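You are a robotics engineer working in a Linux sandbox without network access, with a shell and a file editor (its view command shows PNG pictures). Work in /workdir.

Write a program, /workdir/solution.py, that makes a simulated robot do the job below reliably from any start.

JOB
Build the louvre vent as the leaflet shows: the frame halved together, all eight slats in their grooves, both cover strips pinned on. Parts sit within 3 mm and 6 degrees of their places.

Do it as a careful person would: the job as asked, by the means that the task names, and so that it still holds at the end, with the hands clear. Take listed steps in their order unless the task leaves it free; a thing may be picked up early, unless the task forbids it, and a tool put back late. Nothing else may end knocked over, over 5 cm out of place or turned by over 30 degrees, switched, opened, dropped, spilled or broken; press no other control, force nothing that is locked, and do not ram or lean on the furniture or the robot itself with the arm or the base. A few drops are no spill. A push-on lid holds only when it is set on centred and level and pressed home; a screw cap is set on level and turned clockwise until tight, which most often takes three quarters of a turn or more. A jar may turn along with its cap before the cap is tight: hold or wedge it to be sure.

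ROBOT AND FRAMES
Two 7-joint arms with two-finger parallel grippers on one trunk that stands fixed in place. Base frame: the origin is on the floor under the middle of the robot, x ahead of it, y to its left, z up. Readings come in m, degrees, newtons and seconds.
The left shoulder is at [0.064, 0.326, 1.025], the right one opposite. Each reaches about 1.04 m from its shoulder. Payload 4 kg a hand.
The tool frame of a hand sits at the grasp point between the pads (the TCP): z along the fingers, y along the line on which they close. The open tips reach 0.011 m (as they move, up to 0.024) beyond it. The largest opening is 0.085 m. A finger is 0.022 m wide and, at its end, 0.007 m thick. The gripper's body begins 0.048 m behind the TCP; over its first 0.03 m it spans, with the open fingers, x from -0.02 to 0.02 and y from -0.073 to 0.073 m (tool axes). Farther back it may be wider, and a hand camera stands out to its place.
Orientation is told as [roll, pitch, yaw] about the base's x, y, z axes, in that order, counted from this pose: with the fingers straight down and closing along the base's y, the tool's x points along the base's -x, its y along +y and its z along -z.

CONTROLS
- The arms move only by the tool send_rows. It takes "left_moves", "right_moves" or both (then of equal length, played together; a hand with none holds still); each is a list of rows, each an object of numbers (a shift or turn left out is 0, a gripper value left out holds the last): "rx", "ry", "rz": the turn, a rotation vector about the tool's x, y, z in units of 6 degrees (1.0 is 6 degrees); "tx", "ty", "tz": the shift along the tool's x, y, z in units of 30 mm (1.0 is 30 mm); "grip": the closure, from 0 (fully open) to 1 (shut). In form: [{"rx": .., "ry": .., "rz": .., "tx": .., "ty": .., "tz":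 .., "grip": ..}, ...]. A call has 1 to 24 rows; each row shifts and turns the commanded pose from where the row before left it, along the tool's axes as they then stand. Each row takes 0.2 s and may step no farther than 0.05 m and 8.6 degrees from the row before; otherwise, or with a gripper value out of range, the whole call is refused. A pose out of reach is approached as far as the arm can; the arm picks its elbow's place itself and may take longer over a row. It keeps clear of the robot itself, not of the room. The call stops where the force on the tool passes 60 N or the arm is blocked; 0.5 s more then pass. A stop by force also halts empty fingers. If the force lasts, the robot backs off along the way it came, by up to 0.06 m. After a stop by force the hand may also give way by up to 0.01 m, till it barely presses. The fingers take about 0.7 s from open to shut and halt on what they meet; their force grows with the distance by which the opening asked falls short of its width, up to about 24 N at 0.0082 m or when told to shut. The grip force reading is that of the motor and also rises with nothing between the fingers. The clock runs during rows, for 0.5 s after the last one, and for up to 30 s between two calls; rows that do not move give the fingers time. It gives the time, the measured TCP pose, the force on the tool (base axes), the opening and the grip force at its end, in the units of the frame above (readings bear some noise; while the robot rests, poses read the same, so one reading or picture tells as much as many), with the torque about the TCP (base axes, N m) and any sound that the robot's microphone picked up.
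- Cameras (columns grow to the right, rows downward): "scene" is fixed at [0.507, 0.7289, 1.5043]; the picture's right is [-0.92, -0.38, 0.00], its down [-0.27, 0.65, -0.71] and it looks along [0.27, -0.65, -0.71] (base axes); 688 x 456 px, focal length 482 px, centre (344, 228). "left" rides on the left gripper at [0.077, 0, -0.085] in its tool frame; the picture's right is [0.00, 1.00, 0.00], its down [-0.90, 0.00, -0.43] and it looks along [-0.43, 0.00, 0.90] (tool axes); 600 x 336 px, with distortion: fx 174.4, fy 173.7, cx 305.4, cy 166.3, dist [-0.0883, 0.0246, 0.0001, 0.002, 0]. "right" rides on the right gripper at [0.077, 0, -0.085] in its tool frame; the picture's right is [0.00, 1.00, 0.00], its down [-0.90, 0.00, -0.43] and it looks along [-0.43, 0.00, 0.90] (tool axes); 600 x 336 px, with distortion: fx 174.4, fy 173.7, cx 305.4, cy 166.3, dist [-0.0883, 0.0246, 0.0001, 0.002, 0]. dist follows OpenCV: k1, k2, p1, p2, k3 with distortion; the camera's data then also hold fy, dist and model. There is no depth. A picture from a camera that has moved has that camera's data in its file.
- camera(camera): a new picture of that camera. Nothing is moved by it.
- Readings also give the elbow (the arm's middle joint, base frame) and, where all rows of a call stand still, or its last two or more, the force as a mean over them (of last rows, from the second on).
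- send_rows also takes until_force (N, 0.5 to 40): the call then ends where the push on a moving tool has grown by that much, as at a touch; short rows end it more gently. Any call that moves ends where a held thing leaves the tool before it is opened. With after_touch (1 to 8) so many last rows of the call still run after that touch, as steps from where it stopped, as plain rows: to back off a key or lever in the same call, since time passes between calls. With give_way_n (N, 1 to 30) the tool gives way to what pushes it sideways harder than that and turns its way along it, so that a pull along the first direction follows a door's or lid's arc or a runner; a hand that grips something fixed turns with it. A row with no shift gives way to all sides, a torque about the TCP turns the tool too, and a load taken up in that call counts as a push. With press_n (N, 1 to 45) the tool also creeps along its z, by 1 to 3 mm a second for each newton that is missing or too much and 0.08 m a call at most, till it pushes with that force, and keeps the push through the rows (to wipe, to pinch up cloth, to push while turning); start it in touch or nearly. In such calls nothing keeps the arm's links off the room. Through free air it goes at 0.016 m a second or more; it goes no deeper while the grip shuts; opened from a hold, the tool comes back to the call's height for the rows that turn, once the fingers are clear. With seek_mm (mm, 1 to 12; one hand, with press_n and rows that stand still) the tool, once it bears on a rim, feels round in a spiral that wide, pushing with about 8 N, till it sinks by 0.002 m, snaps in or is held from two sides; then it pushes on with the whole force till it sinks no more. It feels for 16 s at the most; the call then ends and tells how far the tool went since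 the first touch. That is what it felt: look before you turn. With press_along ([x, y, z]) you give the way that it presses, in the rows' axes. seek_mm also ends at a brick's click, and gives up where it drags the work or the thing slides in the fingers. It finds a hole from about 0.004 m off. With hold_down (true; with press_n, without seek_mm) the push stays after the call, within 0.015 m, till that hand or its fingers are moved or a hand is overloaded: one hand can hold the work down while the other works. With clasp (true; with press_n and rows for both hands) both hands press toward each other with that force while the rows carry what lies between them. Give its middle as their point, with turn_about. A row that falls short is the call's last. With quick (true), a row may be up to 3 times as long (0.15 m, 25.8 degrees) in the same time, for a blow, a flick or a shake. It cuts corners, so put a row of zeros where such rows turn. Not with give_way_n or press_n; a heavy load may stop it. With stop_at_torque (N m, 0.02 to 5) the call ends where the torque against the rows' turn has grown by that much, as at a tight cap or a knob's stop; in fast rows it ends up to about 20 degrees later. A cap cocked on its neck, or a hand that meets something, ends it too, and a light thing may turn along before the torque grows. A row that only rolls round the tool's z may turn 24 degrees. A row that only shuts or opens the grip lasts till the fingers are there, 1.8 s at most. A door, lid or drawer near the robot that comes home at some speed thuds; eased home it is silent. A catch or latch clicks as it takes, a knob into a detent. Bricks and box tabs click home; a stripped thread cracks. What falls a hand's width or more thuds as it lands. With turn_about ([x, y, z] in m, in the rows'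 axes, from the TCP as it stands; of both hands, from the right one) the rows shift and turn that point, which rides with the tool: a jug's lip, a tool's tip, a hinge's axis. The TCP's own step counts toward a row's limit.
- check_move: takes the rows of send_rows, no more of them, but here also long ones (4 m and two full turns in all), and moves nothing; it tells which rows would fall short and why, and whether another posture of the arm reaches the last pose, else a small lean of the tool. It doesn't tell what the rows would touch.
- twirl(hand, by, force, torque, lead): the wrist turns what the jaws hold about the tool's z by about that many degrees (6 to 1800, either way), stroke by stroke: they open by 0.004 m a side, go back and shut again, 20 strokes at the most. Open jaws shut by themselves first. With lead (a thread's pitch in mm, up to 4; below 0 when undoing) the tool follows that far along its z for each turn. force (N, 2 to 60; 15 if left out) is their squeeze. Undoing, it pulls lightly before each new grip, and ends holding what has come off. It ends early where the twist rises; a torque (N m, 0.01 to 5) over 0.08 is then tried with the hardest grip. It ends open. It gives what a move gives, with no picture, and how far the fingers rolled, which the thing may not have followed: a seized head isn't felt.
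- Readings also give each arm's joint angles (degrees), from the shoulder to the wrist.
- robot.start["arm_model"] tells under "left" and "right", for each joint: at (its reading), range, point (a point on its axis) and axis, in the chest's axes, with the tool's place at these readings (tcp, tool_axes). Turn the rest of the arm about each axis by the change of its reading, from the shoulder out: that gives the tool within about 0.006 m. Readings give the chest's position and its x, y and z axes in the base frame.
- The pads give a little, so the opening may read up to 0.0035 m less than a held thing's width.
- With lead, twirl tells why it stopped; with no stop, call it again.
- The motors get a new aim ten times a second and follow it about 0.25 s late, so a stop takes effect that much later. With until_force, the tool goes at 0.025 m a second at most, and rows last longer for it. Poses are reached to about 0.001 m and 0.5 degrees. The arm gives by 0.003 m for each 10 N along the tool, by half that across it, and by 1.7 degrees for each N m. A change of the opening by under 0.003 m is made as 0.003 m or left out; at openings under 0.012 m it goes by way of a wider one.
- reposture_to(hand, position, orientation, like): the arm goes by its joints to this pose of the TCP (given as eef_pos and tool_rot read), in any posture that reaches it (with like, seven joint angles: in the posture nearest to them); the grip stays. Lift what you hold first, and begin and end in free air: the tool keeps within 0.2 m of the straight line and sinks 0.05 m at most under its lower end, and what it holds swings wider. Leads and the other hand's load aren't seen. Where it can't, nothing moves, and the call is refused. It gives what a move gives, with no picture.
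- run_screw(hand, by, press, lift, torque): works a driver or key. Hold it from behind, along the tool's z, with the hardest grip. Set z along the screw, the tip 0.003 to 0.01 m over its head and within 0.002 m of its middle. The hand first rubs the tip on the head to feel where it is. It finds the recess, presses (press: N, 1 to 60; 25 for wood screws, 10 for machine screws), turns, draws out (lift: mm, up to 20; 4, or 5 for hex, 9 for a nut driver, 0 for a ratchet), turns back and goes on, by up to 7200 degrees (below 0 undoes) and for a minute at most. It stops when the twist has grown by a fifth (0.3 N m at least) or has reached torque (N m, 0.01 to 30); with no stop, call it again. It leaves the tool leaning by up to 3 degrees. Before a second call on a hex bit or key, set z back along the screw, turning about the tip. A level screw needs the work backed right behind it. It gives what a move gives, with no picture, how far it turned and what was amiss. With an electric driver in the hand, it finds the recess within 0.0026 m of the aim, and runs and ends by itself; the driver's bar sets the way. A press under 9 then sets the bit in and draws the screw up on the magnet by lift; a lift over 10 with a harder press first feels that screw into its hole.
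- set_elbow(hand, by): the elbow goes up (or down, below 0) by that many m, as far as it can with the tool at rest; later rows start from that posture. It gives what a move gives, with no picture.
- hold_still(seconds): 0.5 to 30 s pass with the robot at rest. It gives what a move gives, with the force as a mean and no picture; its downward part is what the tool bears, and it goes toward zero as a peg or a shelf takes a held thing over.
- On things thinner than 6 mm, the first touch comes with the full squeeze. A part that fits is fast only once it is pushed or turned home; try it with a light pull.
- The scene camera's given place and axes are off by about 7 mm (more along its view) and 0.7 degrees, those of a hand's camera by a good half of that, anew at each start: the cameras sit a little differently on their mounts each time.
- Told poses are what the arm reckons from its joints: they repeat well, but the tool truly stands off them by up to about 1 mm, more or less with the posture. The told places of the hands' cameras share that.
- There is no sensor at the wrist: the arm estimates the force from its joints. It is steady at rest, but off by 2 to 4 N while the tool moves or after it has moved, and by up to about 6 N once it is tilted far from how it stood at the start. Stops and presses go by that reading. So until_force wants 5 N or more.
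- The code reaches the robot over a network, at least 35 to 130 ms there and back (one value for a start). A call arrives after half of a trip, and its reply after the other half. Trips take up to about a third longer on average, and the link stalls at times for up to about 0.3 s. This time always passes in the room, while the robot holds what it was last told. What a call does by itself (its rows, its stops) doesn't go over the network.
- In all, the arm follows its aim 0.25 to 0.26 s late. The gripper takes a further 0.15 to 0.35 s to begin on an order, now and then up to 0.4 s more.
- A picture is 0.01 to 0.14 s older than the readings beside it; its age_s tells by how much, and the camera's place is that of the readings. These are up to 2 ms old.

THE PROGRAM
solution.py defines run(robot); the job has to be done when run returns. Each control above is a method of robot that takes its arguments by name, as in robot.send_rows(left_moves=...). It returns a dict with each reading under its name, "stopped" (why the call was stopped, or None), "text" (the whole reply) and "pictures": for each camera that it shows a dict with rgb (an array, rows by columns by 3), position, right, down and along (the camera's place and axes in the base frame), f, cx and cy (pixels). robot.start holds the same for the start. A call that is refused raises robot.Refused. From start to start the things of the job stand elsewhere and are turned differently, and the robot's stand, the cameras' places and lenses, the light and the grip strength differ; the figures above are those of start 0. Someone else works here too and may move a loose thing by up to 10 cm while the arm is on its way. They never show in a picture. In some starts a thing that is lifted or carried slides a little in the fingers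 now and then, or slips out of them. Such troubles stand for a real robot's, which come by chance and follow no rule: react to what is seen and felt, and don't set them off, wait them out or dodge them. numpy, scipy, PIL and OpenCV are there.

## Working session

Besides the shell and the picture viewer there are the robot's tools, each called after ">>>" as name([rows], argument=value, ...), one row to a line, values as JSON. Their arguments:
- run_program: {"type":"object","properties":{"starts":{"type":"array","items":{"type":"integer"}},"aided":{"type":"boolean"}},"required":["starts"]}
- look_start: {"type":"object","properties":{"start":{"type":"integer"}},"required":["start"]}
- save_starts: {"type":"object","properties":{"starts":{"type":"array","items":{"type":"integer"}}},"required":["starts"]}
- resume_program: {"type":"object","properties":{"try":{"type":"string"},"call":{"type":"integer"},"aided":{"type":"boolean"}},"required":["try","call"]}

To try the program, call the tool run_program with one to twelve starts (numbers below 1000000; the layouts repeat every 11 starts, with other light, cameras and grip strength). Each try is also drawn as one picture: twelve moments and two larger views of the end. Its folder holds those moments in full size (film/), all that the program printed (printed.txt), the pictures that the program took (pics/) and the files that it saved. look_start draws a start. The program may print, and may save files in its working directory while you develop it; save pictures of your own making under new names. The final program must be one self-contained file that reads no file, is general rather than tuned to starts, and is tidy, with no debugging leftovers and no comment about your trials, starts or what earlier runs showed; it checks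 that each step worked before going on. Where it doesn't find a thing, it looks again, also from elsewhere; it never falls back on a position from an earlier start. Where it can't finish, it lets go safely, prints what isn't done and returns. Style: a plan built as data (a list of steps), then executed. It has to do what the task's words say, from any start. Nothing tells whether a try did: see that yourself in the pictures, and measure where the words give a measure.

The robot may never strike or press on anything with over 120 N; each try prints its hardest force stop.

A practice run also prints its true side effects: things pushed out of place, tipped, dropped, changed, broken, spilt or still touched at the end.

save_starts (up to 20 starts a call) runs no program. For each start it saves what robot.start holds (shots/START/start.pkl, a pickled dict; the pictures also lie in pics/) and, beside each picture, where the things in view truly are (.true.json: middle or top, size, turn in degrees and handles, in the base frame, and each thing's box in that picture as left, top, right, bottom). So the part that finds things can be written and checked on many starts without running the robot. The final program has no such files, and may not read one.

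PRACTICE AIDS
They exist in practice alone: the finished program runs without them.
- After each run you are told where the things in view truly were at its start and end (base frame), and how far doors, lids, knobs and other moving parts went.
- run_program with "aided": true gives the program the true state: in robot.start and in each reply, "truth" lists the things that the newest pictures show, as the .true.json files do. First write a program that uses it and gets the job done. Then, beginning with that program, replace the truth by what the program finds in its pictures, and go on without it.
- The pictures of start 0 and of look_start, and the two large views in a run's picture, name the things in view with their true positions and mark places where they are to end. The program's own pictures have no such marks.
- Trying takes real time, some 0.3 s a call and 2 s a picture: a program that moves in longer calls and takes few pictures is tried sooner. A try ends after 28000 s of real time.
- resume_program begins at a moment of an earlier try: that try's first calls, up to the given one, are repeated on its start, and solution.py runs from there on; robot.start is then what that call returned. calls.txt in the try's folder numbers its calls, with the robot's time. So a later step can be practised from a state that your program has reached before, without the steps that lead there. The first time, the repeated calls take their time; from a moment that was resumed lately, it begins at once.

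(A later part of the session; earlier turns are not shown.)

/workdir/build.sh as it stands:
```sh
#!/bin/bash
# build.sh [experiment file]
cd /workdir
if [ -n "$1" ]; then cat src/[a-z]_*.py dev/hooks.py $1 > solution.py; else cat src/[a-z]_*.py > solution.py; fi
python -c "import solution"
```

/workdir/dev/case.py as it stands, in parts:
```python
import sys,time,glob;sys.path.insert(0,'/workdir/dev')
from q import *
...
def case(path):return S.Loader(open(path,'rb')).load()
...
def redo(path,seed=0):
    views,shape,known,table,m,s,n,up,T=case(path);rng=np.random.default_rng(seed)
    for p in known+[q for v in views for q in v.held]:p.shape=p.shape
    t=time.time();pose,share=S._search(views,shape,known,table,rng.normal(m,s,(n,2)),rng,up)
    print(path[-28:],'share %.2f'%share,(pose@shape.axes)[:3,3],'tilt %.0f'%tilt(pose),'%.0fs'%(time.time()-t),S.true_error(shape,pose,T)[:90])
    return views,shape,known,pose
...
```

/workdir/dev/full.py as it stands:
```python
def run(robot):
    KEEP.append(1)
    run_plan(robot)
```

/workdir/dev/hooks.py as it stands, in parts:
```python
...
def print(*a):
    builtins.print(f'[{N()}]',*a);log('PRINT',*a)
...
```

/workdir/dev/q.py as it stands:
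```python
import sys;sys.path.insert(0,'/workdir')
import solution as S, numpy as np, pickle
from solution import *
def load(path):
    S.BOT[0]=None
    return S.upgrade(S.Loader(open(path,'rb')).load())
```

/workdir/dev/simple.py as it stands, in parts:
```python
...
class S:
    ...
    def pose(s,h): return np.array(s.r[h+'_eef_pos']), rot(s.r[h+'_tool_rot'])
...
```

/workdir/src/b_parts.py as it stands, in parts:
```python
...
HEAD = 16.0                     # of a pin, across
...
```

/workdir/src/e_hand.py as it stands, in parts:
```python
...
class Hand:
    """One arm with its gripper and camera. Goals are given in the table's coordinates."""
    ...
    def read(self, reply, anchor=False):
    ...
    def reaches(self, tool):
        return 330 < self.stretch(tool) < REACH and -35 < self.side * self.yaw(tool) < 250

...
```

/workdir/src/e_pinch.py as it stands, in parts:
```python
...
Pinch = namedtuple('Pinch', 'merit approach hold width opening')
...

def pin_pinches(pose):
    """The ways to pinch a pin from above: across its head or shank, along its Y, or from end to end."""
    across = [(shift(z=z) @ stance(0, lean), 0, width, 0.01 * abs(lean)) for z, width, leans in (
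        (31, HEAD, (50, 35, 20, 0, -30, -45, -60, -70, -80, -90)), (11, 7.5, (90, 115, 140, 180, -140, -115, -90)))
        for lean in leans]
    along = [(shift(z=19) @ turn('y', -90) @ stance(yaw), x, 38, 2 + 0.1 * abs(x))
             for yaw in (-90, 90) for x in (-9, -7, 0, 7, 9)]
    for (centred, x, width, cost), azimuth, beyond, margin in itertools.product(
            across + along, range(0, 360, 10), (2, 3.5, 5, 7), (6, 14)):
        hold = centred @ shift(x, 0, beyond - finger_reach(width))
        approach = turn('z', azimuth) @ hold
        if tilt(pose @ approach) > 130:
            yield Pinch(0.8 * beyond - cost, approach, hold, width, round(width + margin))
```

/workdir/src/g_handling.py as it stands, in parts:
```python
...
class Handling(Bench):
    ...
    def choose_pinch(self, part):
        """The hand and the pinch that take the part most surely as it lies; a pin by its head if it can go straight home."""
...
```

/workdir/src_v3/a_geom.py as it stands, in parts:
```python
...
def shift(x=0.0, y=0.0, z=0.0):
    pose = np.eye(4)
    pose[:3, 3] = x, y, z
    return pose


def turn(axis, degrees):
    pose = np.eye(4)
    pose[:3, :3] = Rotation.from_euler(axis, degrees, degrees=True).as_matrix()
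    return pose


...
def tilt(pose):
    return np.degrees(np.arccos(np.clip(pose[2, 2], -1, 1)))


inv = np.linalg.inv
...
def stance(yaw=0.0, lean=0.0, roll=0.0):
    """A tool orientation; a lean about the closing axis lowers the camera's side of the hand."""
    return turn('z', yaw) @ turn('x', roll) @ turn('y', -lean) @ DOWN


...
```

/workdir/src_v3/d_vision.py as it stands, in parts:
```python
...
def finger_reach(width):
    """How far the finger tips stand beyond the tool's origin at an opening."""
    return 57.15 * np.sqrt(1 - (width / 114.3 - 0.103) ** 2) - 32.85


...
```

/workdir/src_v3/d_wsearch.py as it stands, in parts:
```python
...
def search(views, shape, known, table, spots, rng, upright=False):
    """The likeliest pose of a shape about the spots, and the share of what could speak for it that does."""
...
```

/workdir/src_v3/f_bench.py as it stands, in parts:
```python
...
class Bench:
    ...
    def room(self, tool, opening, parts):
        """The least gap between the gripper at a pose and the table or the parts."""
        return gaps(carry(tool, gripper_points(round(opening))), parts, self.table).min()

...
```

```bash
cd /workdir; ls runs/034_start3{3,4,6,8} | grep -v "^fit\|^state\|^search" | tr '\n' ' '; echo; grep -h "SEARCH\|CHOOSE_PINCH\|PRINT\|INJECTED" runs/034_start3{4,6,8}/dev.txt | grep -v "end \|DROPS" | cut -c1-150 | awk -F'[][]' '$2>380' | head -90
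```

```text
runs/034_start33: calls.txt case0114_80000.pkl case0371_80000.pkl case0381_30000.pkl case0414_80000.pkl case0526_80000.pkl case0572_80000.pkl case0622_80000.pkl case0673_80000.pkl case0748_80000.pkl case0758_30000.pkl dev.txt film film.png log.pkl pics printed.txt solution.py  runs/034_start34: calls.txt case0069_80000.pkl case0079_30000.pkl case0109_80000.pkl case0119_30000.pkl case0245_80000.pkl case0393_80000.pkl case0403_30000.pkl case0435_80000.pkl case0445_30000.pkl case0455_80000.pkl case0465_80000.pkl case0492_80000.pkl case0555_80000.pkl case0565_30000.pkl case0602_80000.pkl case0660_80000.pkl case0670_30000.pkl case0699_80000.pkl case0734_80000.pkl dev.txt film film.png log.pkl pics printed.txt solution.py  runs/034_start36: calls.txt case0339_80000.pkl case0349_30000.pkl case0393_80000.pkl case0403_30000.pkl case0413_80000.pkl case0423_80000.pkl case0442_80000.pkl case0452_30000.pkl case0509_80000.pkl case0519_30000.pkl case0552_80000.pkl case0615_80000.pkl case0625_30000.pkl dev.txt film film.png log.pkl pics printed.txt solution.py  runs/034_start38: calls.txt case0078_80000.pkl case0205_80000.pkl case0316_80000.pkl case0358_80000.pkl case0368_30000.pkl case0548_80000.pkl case0593_80000.pkl case0604_80000.pkl case0614_80000.pkl case0633_80000.pkl case0643_30000.pkl case0666_80000.pkl case0676_80000.pkl case0736_80000.pkl case0746_30000.pkl dev.txt film film.png log.pkl pics printed.txt solution.py 
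[382] PRINT cover strip 2: the cover strip 2 is not where it was
[393] SEARCH 5 80000 share 0.66 [ 725.93 -429.11  746.09] tilt 176 7s TRUE [0.1 0.1 0.1]
[403] SEARCH 5 30000 share 0.66 [ 726.25 -428.66  746.13] tilt 178 5s TRUE [0.3 0.3 0.1]
[424] INJECTED DROP [627. 144. 858.]
[425] PRINT pin 1: the pin 1 slipped out of the fingers
[435] SEARCH 5 80000 share 0.67 [676.97 264.92 747.75] tilt 79 7s TRUE [ 23.3 104.1 -30.4] BIG at [0.589, 0.329, 0.769] yaw -78.0 tilt 0
[445] SEARCH 5 30000 share 0.69 [676.37 264.82 748.57] tilt 78 6s TRUE [ 59.4  88.5 -28.5] BIG at [0.589, 0.329, 0.769] yaw -78.0 tilt 0
[445] PRINT pin 1: the pin 1 lies where the fingers cannot take it
[455] SEARCH 5 80000 share 0.69 [676.48 264.97 748.68] tilt 77 6s TRUE [  6.4 106.1 -29.4] BIG at [0.589, 0.329, 0.769] yaw -78.0 tilt 0
[455] PRINT pin 1: the pin 1 lies where the fingers cannot take it
[465] SEARCH 5 80000 share 0.69 [676.46 265.1  748.8 ] tilt 79 7s TRUE [ 67.2  81.7 -30.6] BIG at [0.589, 0.329, 0.769] yaw -78.0 tilt 0
[467] CHOOSE_PINCH ('left', -1.3, 38, 44, array([22.6 ,  1.35, 19.  , 77.6 , 54.34, 54.34]), array([-20.78,  -9.  ,  19.  ,  69.28, -69.28, -69.28])) 
[473] PRINT GIVING UP pin 1 the pin 1 was not caught
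[481] INJECTED DROP [712. 180. 862.]
[482] PRINT pin 2: the pin 2 slipped out of the fingers
[492] SEARCH 5 80000 share 0.69 [693.03 198.72 748.23] tilt 78 7s TRUE [102.2 119.3  59.7] BIG at [0.589, 0.329, 0.769] yaw -78.0 tilt 0
[493] CHOOSE_PINCH ('left', 4.8, 16.0, 30, array([-13.02,  10.93,  34.  , -93.65,  34.08, 111.6 ]), array([17.,  0., 34.,  0., 80.,  0.])) 5s
[544] INJECTED DROP [575. 273. 867.]
[545] PRINT pin 3: the pin 3 slipped out of the fingers
[555] SEARCH 5 80000 share 0.74 [678.63 317.94 748.57] tilt 84 7s TRUE [-0.9  1.2 -1.2]
[565] SEARCH 5 30000 share 0.71 [678.67 318.28 748.98] tilt 79 8s TRUE [ 1.1 -1.5 -1.1]
[567] CHOOSE_PINCH ('left', -1.3, 38, 44, array([ -18.18,   13.49,   19.  ,   29.58, -110.4 , -110.4 ]), array([-20.78,  -9.  ,  19.  ,  69.28, -69.28
[592] PRINT pin 3: the pin 3 has to be taken another way
[602] SEARCH 5 80000 share 0.77 [653.62 505.08 748.41] tilt 79 6s TRUE [-1.6  0.5  0.7]
[603] CHOOSE_PINCH ('left', 1.1, 16.0, 30, array([-13.06,  10.96,  45.31, -17.43, -47.9 , -37.39]), array([-17.05,   0.  ,  45.31,   0.  , -50.  ,   0
[649] INJECTED DROP [573. 339. 868.]
[650] PRINT pin 4: the pin 4 slipped out of the fingers
[660] SEARCH 5 80000 share 0.70 [676.29 264.73 748.91] tilt 75 6s TRUE [-110.1  -51.5  -52.6] BIG at [0.582, 0.356, 0.767] yaw -39.0 tilt 80
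[670] SEARCH 5 30000 share 0.70 [676.67 264.76 748.99] tilt 79 6s TRUE [107.8  51.4 -57.8] BIG at [0.582, 0.356, 0.767] yaw -39.0 tilt 80
[672] CHOOSE_PINCH ('left', 1.1, 38, 44, array([ -18.32,    7.83,   19.  ,   37.89, -104.09, -104.09]), array([-17.78,  -9.  ,  19.  ,  69.28, -69.28,
[688] PRINT pin 4: the pin 4 was not caught
[699] SEARCH 5 80000 share 0.69 [676.68 265.02 748.43] tilt 78 7s TRUE [-109.8  -46.   -58.5] BIG at [0.582, 0.356, 0.767] yaw -39.0 tilt 80
[701] CHOOSE_PINCH ('left', -0.1, 38, 44, array([ -19.28,    8.98,   19.  ,   37.89, -104.09, -104.09]), array([-19.28,  -9.  ,  19.  ,  69.28, -69.28
[724] PRINT pin 4: the pin 4 has to be taken another way
[734] SEARCH 5 80000 share 0.74 [660.05 504.5  748.44] tilt 78 6s TRUE [  93.3   -1.6 -140.6] BIG at [0.582, 0.356, 0.767] yaw -39.0 tilt 80
[735] CHOOSE_PINCH ('left', 2.3, 16.0, 30, array([ -7.95, -13.77,  44.34,  26.12, -45.23,  56.  ]), array([-15.9 ,   0.  ,  44.34,   0.  , -50.  ,   0
[779] PRINT The louvre vent is built.
[784] PRINT VERDICT 1.0 0.5 0.5 0.5 0.6 0.8 0.4 1.0 0.5 0.3 1.7 0.3 0.9 0.4 0.3 ? ? ?
[382] INJECTED DROP [676.  58. 860.]
[383] PRINT pin 1: the pin 1 slipped out of the fingers
[393] SEARCH 5 80000 share 0.46 [679.66 123.8  770.1 ] tilt 47 6s TRUE [ 101.7 -160.3 -133.7] BIG at [0.623, 0.349, 0.769] yaw -76.0 tilt 0
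[403] SEARCH 5 30000 share 0.46 [679.17 124.28 769.36] tilt 46 6s TRUE [-168.7   87.1 -132.7] BIG at [0.623, 0.349, 0.769] yaw -76.0 tilt 0
[403] PRINT pin 1: the pin 1 lies where the fingers cannot take it
[413] SEARCH 5 80000 share 0.43 [679.27 124.41 768.93] tilt 47 6s TRUE [ -47.9  181.3 -135.9] BIG at [0.623, 0.349, 0.769] yaw -76.0 tilt 0
[413] PRINT pin 1: the pin 1 lies where the fingers cannot take it
[423] SEARCH 5 80000 share 0.44 [678.6  124.27 768.31] tilt 43 6s TRUE [ -22.4 -185.2 -137. ] BIG at [0.623, 0.349, 0.769] yaw -76.0 tilt 0
[423] PRINT GIVING UP pin 1 the pin 1 lies where the fingers cannot take it
[431] INJECTED DROP [659. 264. 860.]
[432] PRINT pin 2: the pin 2 slipped out of the fingers
[442] SEARCH 5 80000 share 0.33 [629.98 312.27 789.18] tilt 164 5s TRUE [31.8 22.2 17.4] BIG at [0.623, 0.349, 0.769] yaw -76.0 tilt 0
[452] SEARCH 5 30000 share 0.39 [632.15 311.85 769.4 ] tilt 2 5s TRUE [ 30.  -23.7  -0.9] BIG at [0.623, 0.349, 0.769] yaw -76.0 tilt 0
[453] CHOOSE_PINCH ('left', 5.6, 16.0, 30, array([  0.  ,   0.  ,  48.26,   0.  ,   0.  , 130.  ]), array([ 0.  ,  0.  , 48.26,  0.  ,  0.  ,  0.  ]))
[498] INJECTED DROP [585. 156. 867.]
[499] PRINT pin 3: the pin 3 slipped out of the fingers
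[509] SEARCH 5 80000 share 0.75 [651.9  238.78 748.69] tilt 82 6s TRUE [-0.3 -1.7 -0. ]
[519] SEARCH 5 30000 share 0.76 [651.8  238.69 748.7 ] tilt 78 6s TRUE [ 0.  -1.7 -0. ]
[520] CHOOSE_PINCH ('left', 3.1, 7.5, 14, array([ -3.34, -18.97,  11.  ,  61.86, -73.72,  61.86]), array([-19.26,   0.  ,  11.  ,   0.  , -90.  ,   0.
[542] PRINT pin 3: the pin 3 has to be taken another way
[552] SEARCH 5 80000 share 0.78 [645.52 519.04 748.51] tilt 83 6s TRUE [-0.9  1.1 -0.7]
[553] CHOOSE_PINCH ('left', 4.8, 16.0, 30, array([-10.93,  13.02,  34.  , -87.57,  40.83, 104.36]), array([17.,  0., 34.,  0., 80.,  0.]))
[604] INJECTED DROP [594. 334. 868.]
[605] PRINT pin 4: the pin 4 slipped out of the fingers
[615] SEARCH 5 80000 share 0.72 [595.19 497.11 747.54] tilt 77 6s TRUE [-0.3  0.4 -1.1]
[625] SEARCH 5 30000 share 0.75 [594.89 496.01 748.03] tilt 78 8s TRUE [-0.9 -0.4 -0.2]
[626] CHOOSE_PINCH ('left', 2.3, 16.0, 30, array([-13.77,  -7.95,  44.34,  13.08, -48.82,  28.05]), array([-15.9 ,   0.  ,  44.34,   0.  , -50.  ,   0
[669] PRINT The louvre vent is built.
[674] PRINT VERDICT 0.9 0.8 0.8 0.7 0.9 0.5 0.8 1.3 1.7 0.3 1.4 0.9 0.6 0.9 0.4 1.0 ? ?
[408] SEARCH 5 80000 share 0.37 [713.75   8.25 761.97] tilt 0 7s 
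[424] SEARCH 5 80000 share 0.38 [712.37   1.06 761.97] tilt 0 7s 
[535] PRINT MOVED belief cover strip 1 [-25.99 -10.75]
[537] PRINT cover strip 1: the cover strip 1 is not where it was
[548] SEARCH 5 80000 share 0.68 [ 723.72 -333.22  746.67] tilt 177 7s TRUE [-0.7 -0.7  0.7]
[581] INJECTED DROP [677.  -2. 862.]
[582] PRINT pin 1: the pin 1 slipped out of the fingers
[593] SEARCH 5 80000 share 0.42 [657.51  12.42 783.73] tilt 137 6s TRUE [-208.6   81.8 -148.8] BIG at [0.575, 0.268, 0.769] yaw -82.0 tilt 0
[593] PRINT pin 1: the pin 1 lies where the fingers cannot take it
[604] SEARCH 5 80000 share 0.38 [657.27  11.   785.57] tilt 129 6s TRUE [  51.6 -203.  -170.9] BIG at [0.575, 0.268, 0.769] yaw -82.0 tilt 0
[604] PRINT pin 1: the pin 1 lies where the fingers cannot take it
[614] SEARCH 5 80000 share 0.43 [658.19  12.72 786.04] tilt 126 8s TRUE [ 201.1   44.7 -173. ] BIG at [0.575, 0.268, 0.769] yaw -82.0 tilt 0
[614] PRINT GIVING UP pin 1 the pin 1 lies where the fingers cannot take it
[622] INJECTED DROP [737. 152. 862.]
[623] PRINT pin 2: the pin 2 slipped out of the fingers
[633] SEARCH 5 80000 share 0.24 [658.67  11.68 784.52] tilt 122 6s TRUE [ 159.  -140.3 -167.8] BIG at [0.574, 0.268, 0.769] yaw -82.0 tilt 0
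[643] SEARCH 5 30000 share 0.47 [657.69  10.08 784.88] tilt 132 6s TRUE [ 186.3 -110.1 -164.1] BIG at [0.574, 0.268, 0.769] yaw -82.0 tilt 0
[644] CHOOSE_PINCH ('right', 1.1, 38, 52, array([ 19.07,  -5.78,  19.  , -73.72,  61.86, -61.86]), array([-17.78,   9.  ,  19.  , -69.28, -69.28,  69.
[655] PRINT pin 2: the pin 2 was not caught
[666] SEARCH 5 80000 share 0.39 [657.34   8.48 786.08] tilt 141 6s TRUE [ 230.6   63.5 -131.8] BIG at [0.574, 0.268, 0.769] yaw -82.0 tilt 0
[666] PRINT pin 2: the pin 2 lies where the fingers cannot take it
[676] SEARCH 5 80000 share 0.37 [657.5    8.11 785.59] tilt 143 6s TRUE [-144.3 -191.7 -131.2] BIG at [0.574, 0.268, 0.769] yaw -82.0 tilt 0
[676] PRINT GIVING UP pin 2 the pin 2 lies where the fingers cannot take it
```

```bash
cd /workdir; python dev/case.py runs/034_start34/case0455_80000.pkl runs/034_start36/case0413_80000.pkl runs/034_start38/case0604_80000.pkl runs/034_start33/case0526_80000.pkl | cut -c1-100; python -c "
import cv2;a=cv2.imread('v/a.png');import numpy as np
cv2.imwrite('v/a.png',np.vstack([a[i*540:i*540+270] for i in range(4)]))"
```

```text
[0] 4_start34/case0455_80000.pkl share 0.69 [676.57 265.04 748.48] tilt 77 7s TRUE [-46.   96.1 -28.
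[0] 4_start36/case0413_80000.pkl share 0.44 [679.29 124.48 768.62] tilt 47 6s TRUE [  94.2 -161.5 -1
[0] 4_start38/case0604_80000.pkl share 0.38 [657.3   11.14 785.51] tilt 128 6s TRUE [-141.9 -150.7 -
[0] 4_start33/case0526_80000.pkl share 0.55 [579.84 152.35 802.49] tilt 79 6s TRUE [ 0.3 -0.5  1.6]
```

View /workdir/v/a.png

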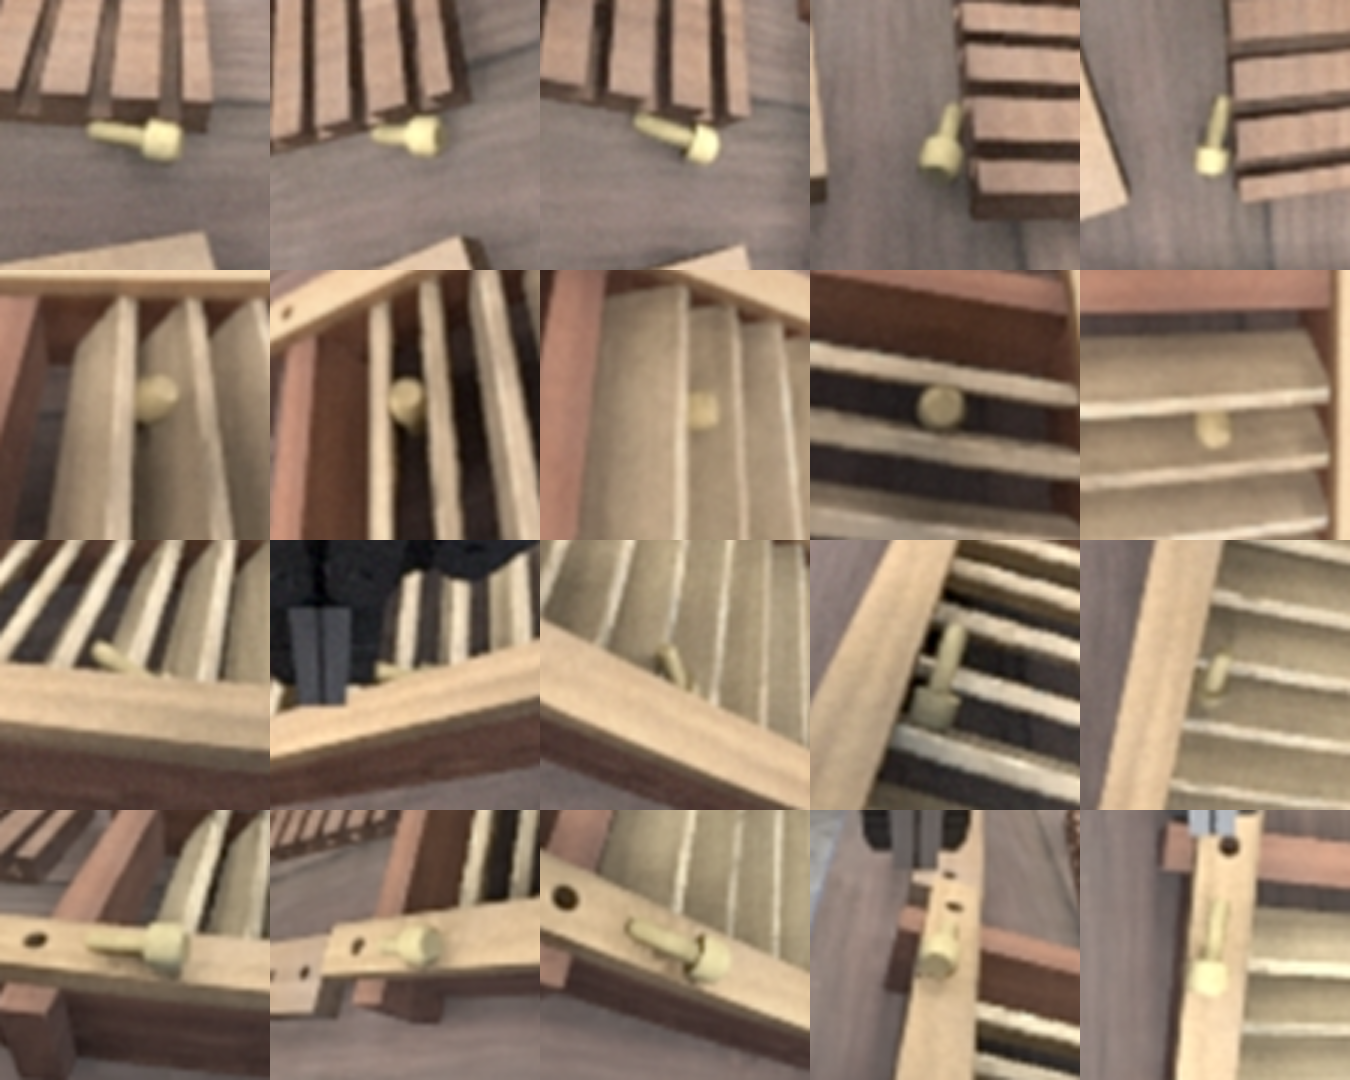

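```bash
cd /workdir; cat > /tmp/e3.py <<'E'
import sys,re;sys.path.insert(0,'/workdir/dev');from sub import sub
s=open('/workdir/src/e_pinch.py').read()
i=s.index('def pin_pinches')
s=s[:i]+'''def pin_pinches(pose):
    """The ways to pinch a pin from above: across its head or shank, along its Y, or from end to end."""
    centred = [(shift(z=31) @ stance(0, lean), HEAD, 0.01 * abs(lean)) for lean in (50, 35, 20, 0, -15, -30, -45, -60, -75, -90)]
    centred += [(shift(z=z) @ stance(0, lean), 7.5, 1.2) for z in (5, 11) for lean in (90, 115, 140, 180, -140, -115, -90)]
    centred += [(shift(z=19) @ turn('y', -90) @ stance(yaw), 38, 2) for yaw in (-90, 90)]
    for (tool, width, cost), azimuth in itertools.product(centred, range(0, 360, 10)):
        spin = turn('z', azimuth)
        if tilt(pose @ spin @ tool) > 125:
            for x, beyond, margin in itertools.product((-8.5, -4.5, 0, 4.5, 8.5), (2, 3.5, 5, 7), (6, 14)):
                hold = tool @ shift(x, 0, beyond - finger_reach(width))
                yield Pinch(0.8 * beyond - 0.03 * x * x - cost, spin @ hold, hold, width, round(width + margin))
'''
open('/workdir/src/e_pinch.py','w').write(s)
E
python /tmp/e3.py; ./build.sh dev/full.py; cat > dev/pinch.py <<'E'
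import sys;sys.path.insert(0,'/workdir/dev')
from case import *
import os
S.Hand.can_follow=lambda s,g:True
for path in sys.argv[1:]:
    d=os.path.dirname(path);n=int(path.split('case')[-1][:4])
    job=load(max(f for f in glob.glob(d+'/state*.pkl') if int(f[-8:-4])<=n))
    cache=path+'.pose'
    views,shape,known=case(path)[:3]
    if os.path.exists(cache):pose=pickle.load(open(cache,'rb'))
    else:pose=redo(path)[3];pickle.dump(pose,open(cache,'wb'))
    for k in known:
        for p in job.parts:
            if p.name==k.name:p.pose=k.pose
    pin=next(p for p in job.parts if p.shape is shape and p.name not in [k.name for k in known]);pin.pose=pose;pin.base=None;pin.upset=True;pin.astray=False
    P=list(pin_pinches(pose));known=job.known()
    print(path,pin.name,len(P),(inv(job.frame.pose)@pose@shift(z=32))[:3,3],(inv(job.frame.pose)@pose)[:3,2])
    for w in (16,7.5,38):
        R=[(job.room(pose@p.approach@shift(z=finger_reach(p.width)-finger_reach(p.opening)),p.opening,known),p.merit) for p in P if p.width==w and any(h.reaches(pose@p.approach) for h in job.hands)]
        if R:R=np.array(R);print('  ',w,len(R),'best room %.1f'%R[:,0].max(),(R[:,0]>.5).sum(),(R[:,0]>-1.5).sum())
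    t=time.time()
    try:h,p=job.choose_pinch(pin);print('  ->',h.name,'%.1f'%p.merit,p.width,p.opening,'tilt %.0f'%tilt(pose@p.approach),'room %.1f'%job.room(pose@p.approach,p.opening,known),'%.0fs'%(time.time()-t))
    except Trouble as e:print('  ',e,time.time()-t)
E
python dev/pinch.py runs/034_start34/case0455_80000.pkl runs/034_start36/case0413_80000.pkl runs/034_start38/case0604_80000.pkl runs/034_start33/case0526_80000.pkl 2>&1 | grep -v share
```

```text
[0] runs/034_start34/case0455_80000.pkl pin 1 6920 [-26.49 231.75  11.64] [-0.15 -0.96  0.22]
[0]    16 2082 best room -0.8 0 1
[0]    7.5 1040 best room -4.5 0 0
[0]    38 560 best room -2.6 0 0
[0]   -> right -0.9 16.0 22 tilt 132 room -0.7 12s
[0] runs/034_start36/case0413_80000.pkl pin 1 9200 [18.62 78.15 37.94] [-0.21 -0.7   0.69]
[0]    16 5494 best room -0.4 0 13
[0]    7.5 320 best room -3.8 0 0
[0]    38 328 best room -9.1 0 0
[0]   -> right -0.6 16.0 22 tilt 133 room -0.5 27s
[0] runs/034_start38/case0604_80000.pkl pin 1 10160 [-55.95 -11.15  37.57] [-0.01 -0.79 -0.61]
[0]    16 160 best room -6.0 0 0
[0]    7.5 5600 best room 2.8 76 216
[0]    38 576 best room -1.6 0 0
[0]   -> right -1.8 7.5 14 tilt 139 room -1.5 25s
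[0] runs/034_start33/case0526_80000.pkl pin 3 6680 [-83.91  89.17  65.28] [-0.11 -0.97  0.2 ]
[0]    16 2212 best room 5.2 719 1124
[0]    7.5 1356 best room 1.5 10 104
[0]    38 640 best room -1.1 0 8
[0]   -> left 5.0 16.0 30 tilt 156 room 4.1 1s
```

```bash
cd /workdir; W=170 ./lg 034_start33 526 545 all | grep -v "slat\|  frame  "; W=170 ./lg 034_start33 295 312 | grep -v "  move"
```

```text
[526] fit left 5 warp [ 0.34  0.2   0.07 -0.08  0.05  0.01] ()
[526] SEARCH 5 80000 share 0.56 [579.86 152.15 802.42] tilt 78 6s TRUE [-0.6  0.3  1.4]
[526] STANDS_READY False
[526] ---- begin pin 3
[527] CAN_FOLLOW True
[527] CHOOSE_ROUTE [array([558., -87., 777.])]
[527] CHOOSE_PINCH ('left', 5.0, 16.0, 30, array([ -5.11,  14.05,  39.63, -56.83,  39.8 ,  98.44]), array([14.95,  0.  , 39.63,  0.  , 60.  ,  0.  ]))
[528]   move left [556.7 125.  861.8] err [-0.74 -0.16 -0.09] F [-1.  -1.2  1.4] w 30.0 st 503 
[529]   move left [567.4 132.9 835.2] err [ 0.74  0.5  -0.17] F [-0.4 -2.9  0.7] w 30.0 st 502 
[530]   move left [567.4 132.7 833.1] err [-0.01 -0.28 -0.41] F [-1.2 -2.1  1.1] w 30.0 st 501 
[531]   move left [568.3 133.4 831.6] err [ 0.27 -0.07 -0.09] F [-1.6 -1.8  2.1] w 30.0 st 501 
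[532]   move left [569.1 134.2 829.2] err [ 0.45  0.24 -0.66] F [-1.2 -1.1  1.6] w 30.0 st 501 
[533]   move left [569.9 134.5 827.4] err [ 0.63  0.05 -0.64] F [-1.1 -1.6  2.3] w 30.0 st 501 
[534]   move left [569.9 134.5 826.5] err [ 0.01 -0.43  0.29] F [-0.8 -1.9  2.1] w 30.0 st 501 
[535]   move left [570.7 135.5 824.3] err [ 0.19  0.08 -0.09] F [-1.4 -1.   2.2] w 30.0 st 501 
[536]   move left [571.3 136.2 821.9] err [ 0.17  0.29 -0.66] F [-1.6 -2.2  1.5] w 30.0 st 501 
[537]   move left [572.2 136.7 821.1] err [0.45 0.3  0.36] F [-0.4 -2.5  1.3] w 30.0 st 501 
[537] FEEL 0.0
[539]   move left [572.  136.  851.1] err [ 0.25 -0.4   0.36] F [-2.2 -1.7 -1.7] w 15.9 st 507 
[540] CAN_FOLLOW True
[540] CHOOSE_ROUTE [array([558., -87., 777.])]
[541]   move left [566.3 -75.  856.6] err [-1.19  0.1  -0.82] F [3.3 1.5 1.7] w 15.9 st 699 
[542] fit left 1 warp [ 0.03  0.13 -0.04 -0.03  0.01 -0.  ] ((6, 4, 2.5, 2),)
[542]        far side  [ 0.07  0.2   0.   -0.   -0.   -0.  ] [[0, 0], [0, 0]] missed TRUE [-0.2 -1.1  0.2]
[542]        near side  [ 0.07  0.21 -0.   -0.   -0.   -0.  ] [[0, 0], [0, 0]] missed TRUE [-0.3 -0.9  0.2]
[542]        end 1  [ 0.08  0.2  -0.   -0.   -0.   -0.  ] [[0, 0], [0, 0]] missed TRUE [-0.5 -0.9  0.2]
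[542]        end 2  [ 0.07  0.2   0.   -0.   -0.   -0.  ] [[0, 0], [0, 0]] missed TRUE [-0.3 -0.1  0.2]
[542]        cover strip 1  [ 0.07  0.2  -0.   -0.   -0.   -0.  ] [[0, 0], [0, 1]] missed TRUE [ 0.3 -1.1  0.2]
[542]        cover strip 2  [ 0.35  1.02 -0.    0.   -0.    0.13] [[3, 4], [2, 2]] missed TRUE [ 1.8 -1.1  0.2]
[542]        pin 3 HELD [-2.96  0.03  0.01 -0.   -0.   -0.  ] [[0, 0], [2, 2]] missed TRUE [ 3.  -0.1  2.9] BIG at [0.557, -0.087, 0.839] yaw -132.0 tilt 3
[542] fit left 1 warp [ 0.  0.  0. -0.  0. -0.] ((14, 10, 6, 4, 2.5, 2),)
[542]        far side  [ 0.03  2.38  0.   -0.   -0.    0.31] [[0, 0], [0, 0]] missed TRUE [-0.2 -3.2  0.2] BIG at [0.732, 0.034, 0.762] yaw -96.0 tilt 0
[542]        near side  [ 0.03  1.51  0.   -0.   -0.    0.31] [[0, 0], [0, 0]] missed TRUE [-0.2 -2.2  0.2]
[542]        end 1  [-0.73  1.94 -0.   -0.    0.    0.31] [[0, 0], [0, 0]] missed TRUE [ 0.3 -2.6  0.2] BIG at [0.666, 0.181, 0.762] yaw -96.0 tilt 0
[542]        end 2  [ 0.8   1.95  0.   -0.    0.    0.31] [[0, 0], [0, 0]] missed TRUE [-1.1 -1.9  0.2]
[542]        cover strip 1  [ 0.05  2.38  0.    0.   -0.    0.31] [[0, 0], [0, 0]] missed TRUE [ 0.3 -3.2  0.2] BIG at [0.732, 0.033, 0.79] yaw 84.0 tilt 0
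[542]        cover strip 2  [ 0.02  1.53  0.    0.   -0.    0.32] [[4, 4], [2, 3]] missed TRUE [ 2.1 -1.7  0.2] BIG at [0.575, 0.052, 0.79] yaw 83.0 tilt 0
[542]        pin 3 HELD [-2.96  0.03  0.01 -0.   -0.   -0.  ] [[0, 0], [2, 2]] missed TRUE [ 2.8 -0.1  3. ] BIG at [0.557, -0.087, 0.839] yaw -132.0 tilt 3
[542] PRINT pin 3: the frame is not where it was
[543]   move left [638.8  49.1 893.4] err [ 0.14 -0.05  0.58] F [-0.3 -3.1  0.5] w 15.9 st 529 
[545]   move left [563.6   3.6 877.9] err [-0.16 -0.47  0.2 ] F [-0.4 -1.6  1.3] w 15.9 st 710 
[298] FEEL 0.0 7s
[303]        slat 8  [-0.17  0.46 -1.34 -0.38 -0.01 -0.08] [[46, 46], [0, 0]]  TRUE [-1.1 -1.1  1.7]
[303] ---- begin checking the slats
[308]        slat 1  [-0.16 -0.25 -1.95  0.03  1.14  0.23] [[34, 46], [0, 0]]  TRUE [-0.1  0.2  2. ]
[308]        slat 2  [-0.02  0.05 -0.7  -0.79  0.19  0.58] [[70, 70], [0, 0]]  TRUE [ 0.1 -0.5  0.9]
[308]        slat 3  [ 0.1  -0.26 -1.17 -0.24  0.46  0.54] [[92, 92], [0, 0]]  TRUE [ 0.9 -0.3  1.5]
[308]        slat 4  [ 0.22 -0.33 -1.09  0.02  0.4   0.32] [[70, 74], [0, 0]]  TRUE [-1.3 -0.5  1.7]
[308]        slat 5  [ 0.35 -0.35 -1.35  0.17  0.07  0.19] [[54, 54], [0, 0]]  TRUE [ 0.7 -0.5  2. ]
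[308]        slat 6  [ 0.48 -0.25  0.58 -0.06  0.25  0.25] [[47, 48], [0, 0]]  TRUE [-1.6 -0.2 -0.2]
[308]        slat 7  [ 0.6  -0.27  0.32  0.03 -0.4   0.2 ] [[46, 47], [0, 0]]  TRUE [-1.5 -0.5  0.3]
[308]        slat 8  [ 0.3  -0.24  0.82 -0.33 -0.45  0.19] [[47, 48], [0, 1]] missed TRUE [-1.2 -0.9 -0.1]
[308] SEATED False
[308] PRINT checking the slats: not all slats lie home
[308] ---- begin slat 8
[311]        slat 8  [-0.39  0.96 -1.02 -0.53  0.14 -0.04] [[47, 48], [0, 0]]  TRUE [-1.2 -1.2  1.1]
[311] ---- begin checking the slats
```

```bash
cd /workdir; W=150 ./lg 034_start38 195 266 fits | grep -v "SEATED\|CAN_FOL\|^[^ ]* fit " | head -60
```

```text
[195] PRINT slat 2: the slat 2 slipped out of the fingers
[205] SEARCH 5 80000 share 0.50 [717.6  180.87 759.39] tilt 33 7s TRUE [ 0.4  0.4 -0.2]
[205] STANDS_READY False
[205] ---- begin slat 2
[206] CHOOSE_ROUTE [array([741., 138., 784.])] 7s
[206] CHOOSE_PINCH ('left', np.float64(4.1), np.float64(8.0), 29, array([15.  , -9.23, 51.99, 30.  ,  0.  ,  0.  ]), array([15.  ,  0.  , 54.47,  0.  
[216] FEEL 0.0
[219] CHOOSE_ROUTE [array([741., 138., 784.])]
[225] FEEL 52.8
[233]        far side  [-0.17  0.62  0.   -0.   -0.    0.08] [[173, 173], [83, 87]]  TRUE [ 0.3 -1.1  0. ]
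[233]        near side  [-0.29  0.31  0.   -0.   -0.    0.11] [[172, 173], [85, 90]]  TRUE [ 1.1 -0.4  0. ]
[233]        end 1  [-0.52  0.49 -0.   -0.   -0.    0.26] [[37, 48], [17, 17]]  TRUE [ 1.2 -0.7  0. ]
[233]        end 2  [-0.05  0.5   0.   -0.   -0.    0.11] [[61, 75], [22, 22]]  TRUE [ 1.  -0.8 -0. ]
[233] SIDE_ERRORS [ 0.49 -0.85]
[236]        slat 2  [-2.07  2.17 -0.   -0.   -0.    0.05] [[33, 34], [3, 3]]  TRUE [ 0.3 -0.8  0. ]
[241]        far side  [ 0.82 -0.38 -0.   -0.    0.   -0.11] [[0, 0], [4, 5]] missed TRUE [-0.5 -0.8  0. ]
[241]        near side  [ 0.86 -0.09  0.01 -0.    0.   -0.11] [[96, 101], [34, 54]]  TRUE [ 0.3 -0.3  0. ]
[241]        end 1  [ 1.05 -0.23 -0.   -0.    0.   -0.12] [[46, 70], [13, 13]]  TRUE [ 0.1 -0.5  0. ]
[241]        end 2  [ 0.55 -0.22  0.   -0.    0.   -0.11] [[20, 20], [0, 0]]  TRUE [ 0.5 -0.5 -0. ]
[241]        slat 2 HELD [-0.    0.58 -1.23 -0.   -0.   -0.  ] [[2, 4], [3, 3]] missed TRUE [ 0.2 -1.1  1.4]
[241] NOTE_GRIP 1.4
[243] EASE True
[244] FEEL 6.5
[247] EASE True
[250] FEEL 2.9 6s
[253] EASE True
[254] FEEL 7.2
[257] EASE True
[258] FEEL 7.9
[261] EASE True
[262] FEEL 7.7
[263] PRINT slat 2: the slat 2 does not go into its grooves
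[264] CHOOSE_ROUTE [array([742., 138., 784.])]
```

```bash
cd /workdir; W=160 ./lg 034_start38 348 432 fits | grep -v "SEATED\|CAN_FOL\|slat [1-35-8] " | head -70
```

```text
[348] PRINT slat 4: the slat 4 slipped out of the fingers
[358] fit left 5 warp [ 0.05 -0.44 -0.31 -0.01 -0.08 -0.02] ()
[358] SEARCH 5 80000 share 0.51 [719.82 182.24 758.97] tilt 40 7s TRUE [ 0.2  1.1 -1.6]
[368] fit left 5 warp [ 0.06 -0.14 -0.07  0.   -0.04 -0.01] ()
[368] SEARCH 5 30000 share 0.52 [719.69 182.37 758.76] tilt 42 5s TRUE [ 0.4  1.  -1.5]
[368] STANDS_READY False
[368] ---- begin slat 4
[369] CHOOSE_ROUTE [array([741., 138., 784.])]
[369] CHOOSE_PINCH ('left', np.float64(4.8), np.float64(8.0), 15, array([-71.39,   0.  ,  56.59, -43.55,   0.  , 174.65]), array([-71.39,   0.  ,  56.59, -43.55
[380] FEEL 0.0
[383] CHOOSE_ROUTE [array([741., 138., 784.])]
[389] FEEL 51.5
[397] fit right 2 warp [-0.02  0.17 -0.04 -0.05  0.    0.01] ((6, 4, 2.5, 2),)
[397]        far side  [-0.18  0.85  0.   -0.   -0.    0.03] [[173, 173], [72, 87]]  TRUE [ 0.6 -0.6  0. ]
[397]        near side  [-0.22  0.55 -0.   -0.   -0.    0.09] [[173, 173], [72, 87]]  TRUE [ 0.9 -0.2 -0. ]
[397]        end 1  [-0.38  0.68 -0.   -0.   -0.    0.23] [[25, 48], [16, 16]] missed TRUE [ 0.9 -1.5  0.1]
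[397]        end 2  [-0.18  0.75  0.   -0.   -0.    0.  ] [[62, 75], [22, 22]]  TRUE [ 0.8 -1.1 -0. ]
[397] fit right 2 warp [-0.02  0.18 -0.04 -0.05  0.    0.01] ((14, 10, 6, 4, 2.5, 2),)
[397]        far side  [-0.19  0.86  0.   -0.   -0.    0.03] [[173, 173], [73, 87]]  TRUE [ 0.6 -0.6  0. ]
[397]        near side  [-0.23  0.56 -0.   -0.   -0.    0.09] [[173, 173], [73, 87]]  TRUE [ 0.9 -0.3 -0. ]
[397]        end 1  [-0.38  0.69 -0.   -0.   -0.    0.23] [[25, 48], [16, 16]] missed TRUE [ 0.9 -1.5  0.1]
[397]        end 2  [-0.18  0.76  0.   -0.   -0.    0.  ] [[62, 75], [22, 22]]  TRUE [ 0.8 -1.2 -0. ]
[397] PRINT slat 4: the end 1 is not where it was
[408] fit left 5 warp [ 0.16 -0.04  0.12  0.02  0.05 -0.01] ()
[408] SEARCH 5 80000 share 0.37 [713.75   8.25 761.97] tilt 0 7s 
[408] ---- begin slat 4
[413] fit right 2 warp [-0.1   0.25 -0.06 -0.06 -0.    0.02] ((6, 4, 2.5, 2),)
[413]        far side  [-0.34 -7.21 -0.   -0.   -0.   -0.03] [[172, 172], [77, 89]]  TRUE [ 0.6 -0.8  0.1]
[413]        near side  [-0.33 -7.45 -0.   -0.   -0.    0.04] [[175, 175], [77, 90]]  TRUE [ 0.8 -0.3  0. ]
[413]        end 1  [-0.36 -7.24 -0.   -0.   -0.    0.09] [[26, 48], [16, 16]] missed TRUE [ 0.9 -1.7  0.1]
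[413]        end 2  [-0.45 -7.25  0.   -0.   -0.   -0.01] [[62, 71], [22, 22]]  TRUE [ 0.8 -1.3 -0. ]
[413] fit right 2 warp [-0.1   0.2  -0.06 -0.05  0.    0.02] ((14, 10, 6, 4, 2.5, 2),)
[413]        far side  [-0.37 -7.3  -0.   -0.   -0.   -0.03] [[172, 172], [77, 89]]  TRUE [ 0.6 -0.7  0.1]
[413]        near side  [-0.36 -7.53 -0.   -0.   -0.    0.03] [[175, 175], [77, 90]]  TRUE [ 0.8 -0.2  0. ]
[413]        end 1  [-0.39 -7.33 -0.   -0.   -0.    0.09] [[26, 48], [16, 16]] missed TRUE [ 0.9 -1.6  0.1]
[413]        end 2  [-0.47 -7.34  0.   -0.   -0.   -0.01] [[62, 71], [22, 22]]  TRUE [ 0.8 -1.2 -0. ]
[413] PRINT slat 4: the end 1 is not where it was
[424] fit left 5 warp [ 0.12  0.01  0.02 -0.    0.04 -0.  ] ()
[424] SEARCH 5 80000 share 0.38 [712.37   1.06 761.97] tilt 0 7s 
[424] ---- begin slat 4
[429] fit right 2 warp [-0.02  0.17 -0.21 -0.02  0.02  0.03] ((6, 4, 2.5, 2),)
[429]        far side  [-0.33 -0.06  0.   -0.   -0.   -0.05] [[173, 173], [74, 87]]  TRUE [ 0.4 -0.6  0.1]
[429]        near side  [-0.39 -0.24 -0.   -0.   -0.   -0.01] [[174, 175], [73, 90]]  TRUE [ 0.8 -0.1  0. ]
[429]        end 1  [-0.38 -0.19 -0.   -0.   -0.    0.15] [[34, 48], [17, 17]]  TRUE [ 0.8 -1.5  0.1]
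[429]        end 2  [-0.43 -0.44  0.   -0.   -0.    0.04] [[62, 75], [22, 22]]  TRUE [ 0.6 -0.8 -0. ]
[429] SIDE_ERRORS [0.76 0.1 ]
[432] fit left 1 warp [ 0.01  0.   -0.01  0.    0.   -0.  ] ((6, 4, 2.5, 2),)
[432]        slat 4  [-0.37  0.43  0.   -0.    0.    0.21] [[32, 32], [3, 3]]  TRUE [ 0.7 -0.7  0.1]
```

```bash
cd /workdir; cat > dev/eases.py <<'E'
import sys,re,glob,numpy as np
num=lambda s:np.array([float(x) for x in s.split()])
for d in sorted(sum((glob.glob(f'/workdir/runs/{p}*') for p in sys.argv[1:]),[])):
    try:L=open(d+'/dev.txt').read().split('\n')
    except:continue
    print(d[14:]);cur=None;row=[]
    for i,l in enumerate(L):
        m=re.search(r'---- begin (.*)',l)
        if m:cur=m[1];row=[];on=False
        if not cur or not cur.startswith('slat'):continue
        if 'HELD' in l:
            on=True
            t=re.search(r'TRUE \[(.*?)\]',l);h=num(t[1]) if t else np.zeros(3)
            F=[re.search(r'TRUE \[(.*?)\]',x) for x in L[i-5:i] if 'far side' in x or 'near side' in x]
            if all(F) and len(F)==2:
                f,n=(num(x[1]) for x in F);row.append('dx %4.1f dy %4.1f %4.1f:'%(h[0]-(f[0]+n[0])/2,h[1]-f[1],h[1]-n[1]))
        if on and '  move' in l:
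            m=re.search(r'err \[(.*?)\] F \[(.*?)\]',l);e,F=num(m[1]),num(m[2])
            row.append('%4.1f'%(-.574*e[1]+.819*e[2]))
        if on and 'EASE' in l:row.append('|')
        if on and 'FEEL' in l:row.append('>' if 'FEEL 0.0' in l else 'X\n'+' '*30)
        if ('SEATED' in l or 'PRINT' in l) and row:print(' ',cur,' '.join(row),'' if 'True' in l else 'FAILED');row=[];on=False
E
python dev/eases.py 034
```

```text
034_start33
  slat 1 dx -0.1 dy  1.0  1.1: -0.2 -0.4 |  0.5 -0.4  0.8 -0.6 >  0.2 |  0.1 -0.1 
  slat 2 dx -0.5 dy  0.1 -0.2: -0.4 -0.7 |  0.7 -0.5  0.7 -0.6 > -1.2 |  0.2  0.0 
  slat 3 dx  0.7 dy  0.9  0.5: -0.2 -0.2 |  0.2  0.1  0.8  1.7 X
                                1.0  0.0  0.3 |  2.0 X
                                0.3  0.5 -0.1 | -0.7  1.1 -0.9  0.4 > -0.4 |  0.2 -0.1 
  slat 4 dx -0.4 dy  0.6 -0.2: -0.7 -0.4 |  0.9  0.4  1.1  0.5 >  0.0 |  0.4  0.2 
  slat 5 dx  0.3 dy  0.9  0.5:  0.3 -0.3 |  0.6  0.5  0.8 -1.0 > -0.6 |  0.4  0.0 
  slat 6 dx  0.2 dy -0.1  0.3: -0.4 -0.0 | -0.3  0.8 -0.6  0.2 > -0.1 |  0.1 -0.1 
  slat 7 dx  0.7 dy  0.0  0.1: -0.3 -0.4 |  1.4 X
                                1.2  0.0 -0.3 |  0.1  0.1  0.5  0.5 > -0.9 | -0.5 -0.9 
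  slat 8 dx  0.5 dy  0.0 -0.3: -0.7 -0.1 |  0.3  0.4  0.0  0.2 > -0.5 | -0.6  0.6 
034_start34
  slat 1 dx  0.4 dy -0.5 -0.6: -0.9 -0.7 | -0.3  0.2 -0.2  0.9 > -0.6 |  0.1 -0.2 
  slat 2 dx  0.9 dy  0.1 -0.1: -0.2 -0.2 |  0.7 -0.7  0.4  0.3 >  0.5 |  0.3 -0.7 
  slat 3 dx -0.1 dy -0.1  0.6:  0.2  0.1 |  0.5 -0.5  0.8 -0.0 >  0.3 |  0.1  0.3 
  slat 4 dx  0.8 dy  0.2  0.4: -0.5 -0.4 |  0.9 -0.3  0.5  0.4 > -0.1 |  1.2 -0.1 
  slat 5 dx  0.8 dy -0.2  0.0:  0.1 -0.1 |  1.1 -0.2  0.6  0.4 >  0.6 | -0.7  0.3 
  slat 6 dx  0.6 dy -0.5 -0.8: -0.8 -0.4 |  0.6 -0.8  0.8  0.3 >  0.0 |  0.1  0.3 
  slat 7 dx  0.6 dy -0.1 -0.5: -0.3 -0.2 | -0.2 -0.3 -0.2 -0.0 >  0.6 |  0.0 -0.5 
  slat 8 dx -0.0 dy -0.3 -1.0: -0.3 -0.4 | -0.2 -0.9 -0.5  0.1 > -0.7 | -1.3  0.0 
034_start36
  slat 1 dx  0.8 dy  0.8  0.4: -0.1  0.2 |  0.2 -0.2  1.2 X
                                0.2 -0.4  0.1 |  0.5  0.7  0.3  0.2 >  0.0 | -0.2  0.7 
  slat 2 dx  0.9 dy  0.3 -0.5:  0.3  0.2 |  0.1  1.2 X
                                1.1  0.3  0.0 | -0.7  0.5 -0.2 -0.4 > -0.1 |  0.7  0.2 
  slat 3 dx  0.7 dy -0.4 -0.5: -0.2 -0.4 |  0.6  0.0 -0.2  1.1 > -0.3 |  0.7  0.0 
  slat 4 dx  0.1 dy  0.3  0.1: -0.5 -0.2 | -1.2  0.2 -0.7  0.5 > -0.1 |  0.7 -0.6 
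  slat 5 dx -0.2 dy  0.0 -0.4:  0.1  0.1 | -0.2 -1.1  0.2 -0.3 > -0.3 | -0.1 -0.4 
  slat 6 dx  0.6 dy  0.5  0.1: -0.4  0.2 |  0.3  0.1  0.4 -0.1 >  0.1 |  0.3  0.4 
  slat 7 dx  0.8 dy  0.9  0.2: -0.3 -0.5 |  0.8 -0.5  0.7 -0.4 > -1.1 |  0.2  0.1 
  slat 8 dx -0.5 dy  0.4 -0.3: -0.5  0.2 |  2.0 X
                                0.1  0.1  0.2 |  2.1 X
                               -0.3 -0.6  0.1 |  0.9 -0.4  0.8  0.6 > -0.4 |  0.1 -0.4 
034_start38
  slat 1 dx  0.1 dy  1.2  0.6:  0.0  0.2 |  0.1  1.3 X
                                0.1  0.3  0.2 |  0.1 -0.2  0.9  0.2 > -0.1 |  0.3  0.3 
  slat 2 dx  0.3 dy -0.3 -0.8:  0.1 -0.1 |  1.2 X
                                0.4  0.5 -0.2 |  0.4  0.5  1.1 X
                               -0.6 -0.9  0.4 |  1.9 X
                                0.3  0.7  0.9 |  2.7 X
                               -0.1  1.9  1.1 |  2.4 X
                                1.6 FAILED
  slat 2 dx  2.0 dy -0.9 -1.1: -0.2 -0.1 | -0.3  0.4 -0.4 -0.1 > -0.1 | -0.8 -0.7 
  slat 3 dx  0.4 dy -0.6 -0.9:  0.4  0.0 |  0.7 -0.6  0.1 -0.4 > -0.4 |  0.1  0.2 
  slat 4 dx  0.8 dy -0.2 -0.6: -0.4  0.5 | -0.1  0.6  0.3  0.7 > -0.5 |  0.1  0.3 
  slat 5 dx  1.2 dy  0.0 -0.1: -0.4 -0.2 |  1.1 -0.5  1.2 X
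                                0.3  1.1 -0.4 | -0.2 -1.2 -0.1 -0.7 > -0.6 |  0.2  0.3 
  slat 6 dx  0.9 dy  0.0  0.5: -0.3 -0.1 |  0.7 -0.5  0.7 -0.6 > -0.1 | -0.1 -0.1 
  slat 7 dx  0.3 dy  0.4  0.3: -0.0  0.2 | -0.7  0.3  0.0 -0.6 > -0.8 |  0.6  0.2 
  slat 8 dx  0.0 dy -0.3  0.1: -0.4 -1.1 |  0.2 -0.6 -0.0 -0.1 > -0.6 | -0.8  0.6 
```

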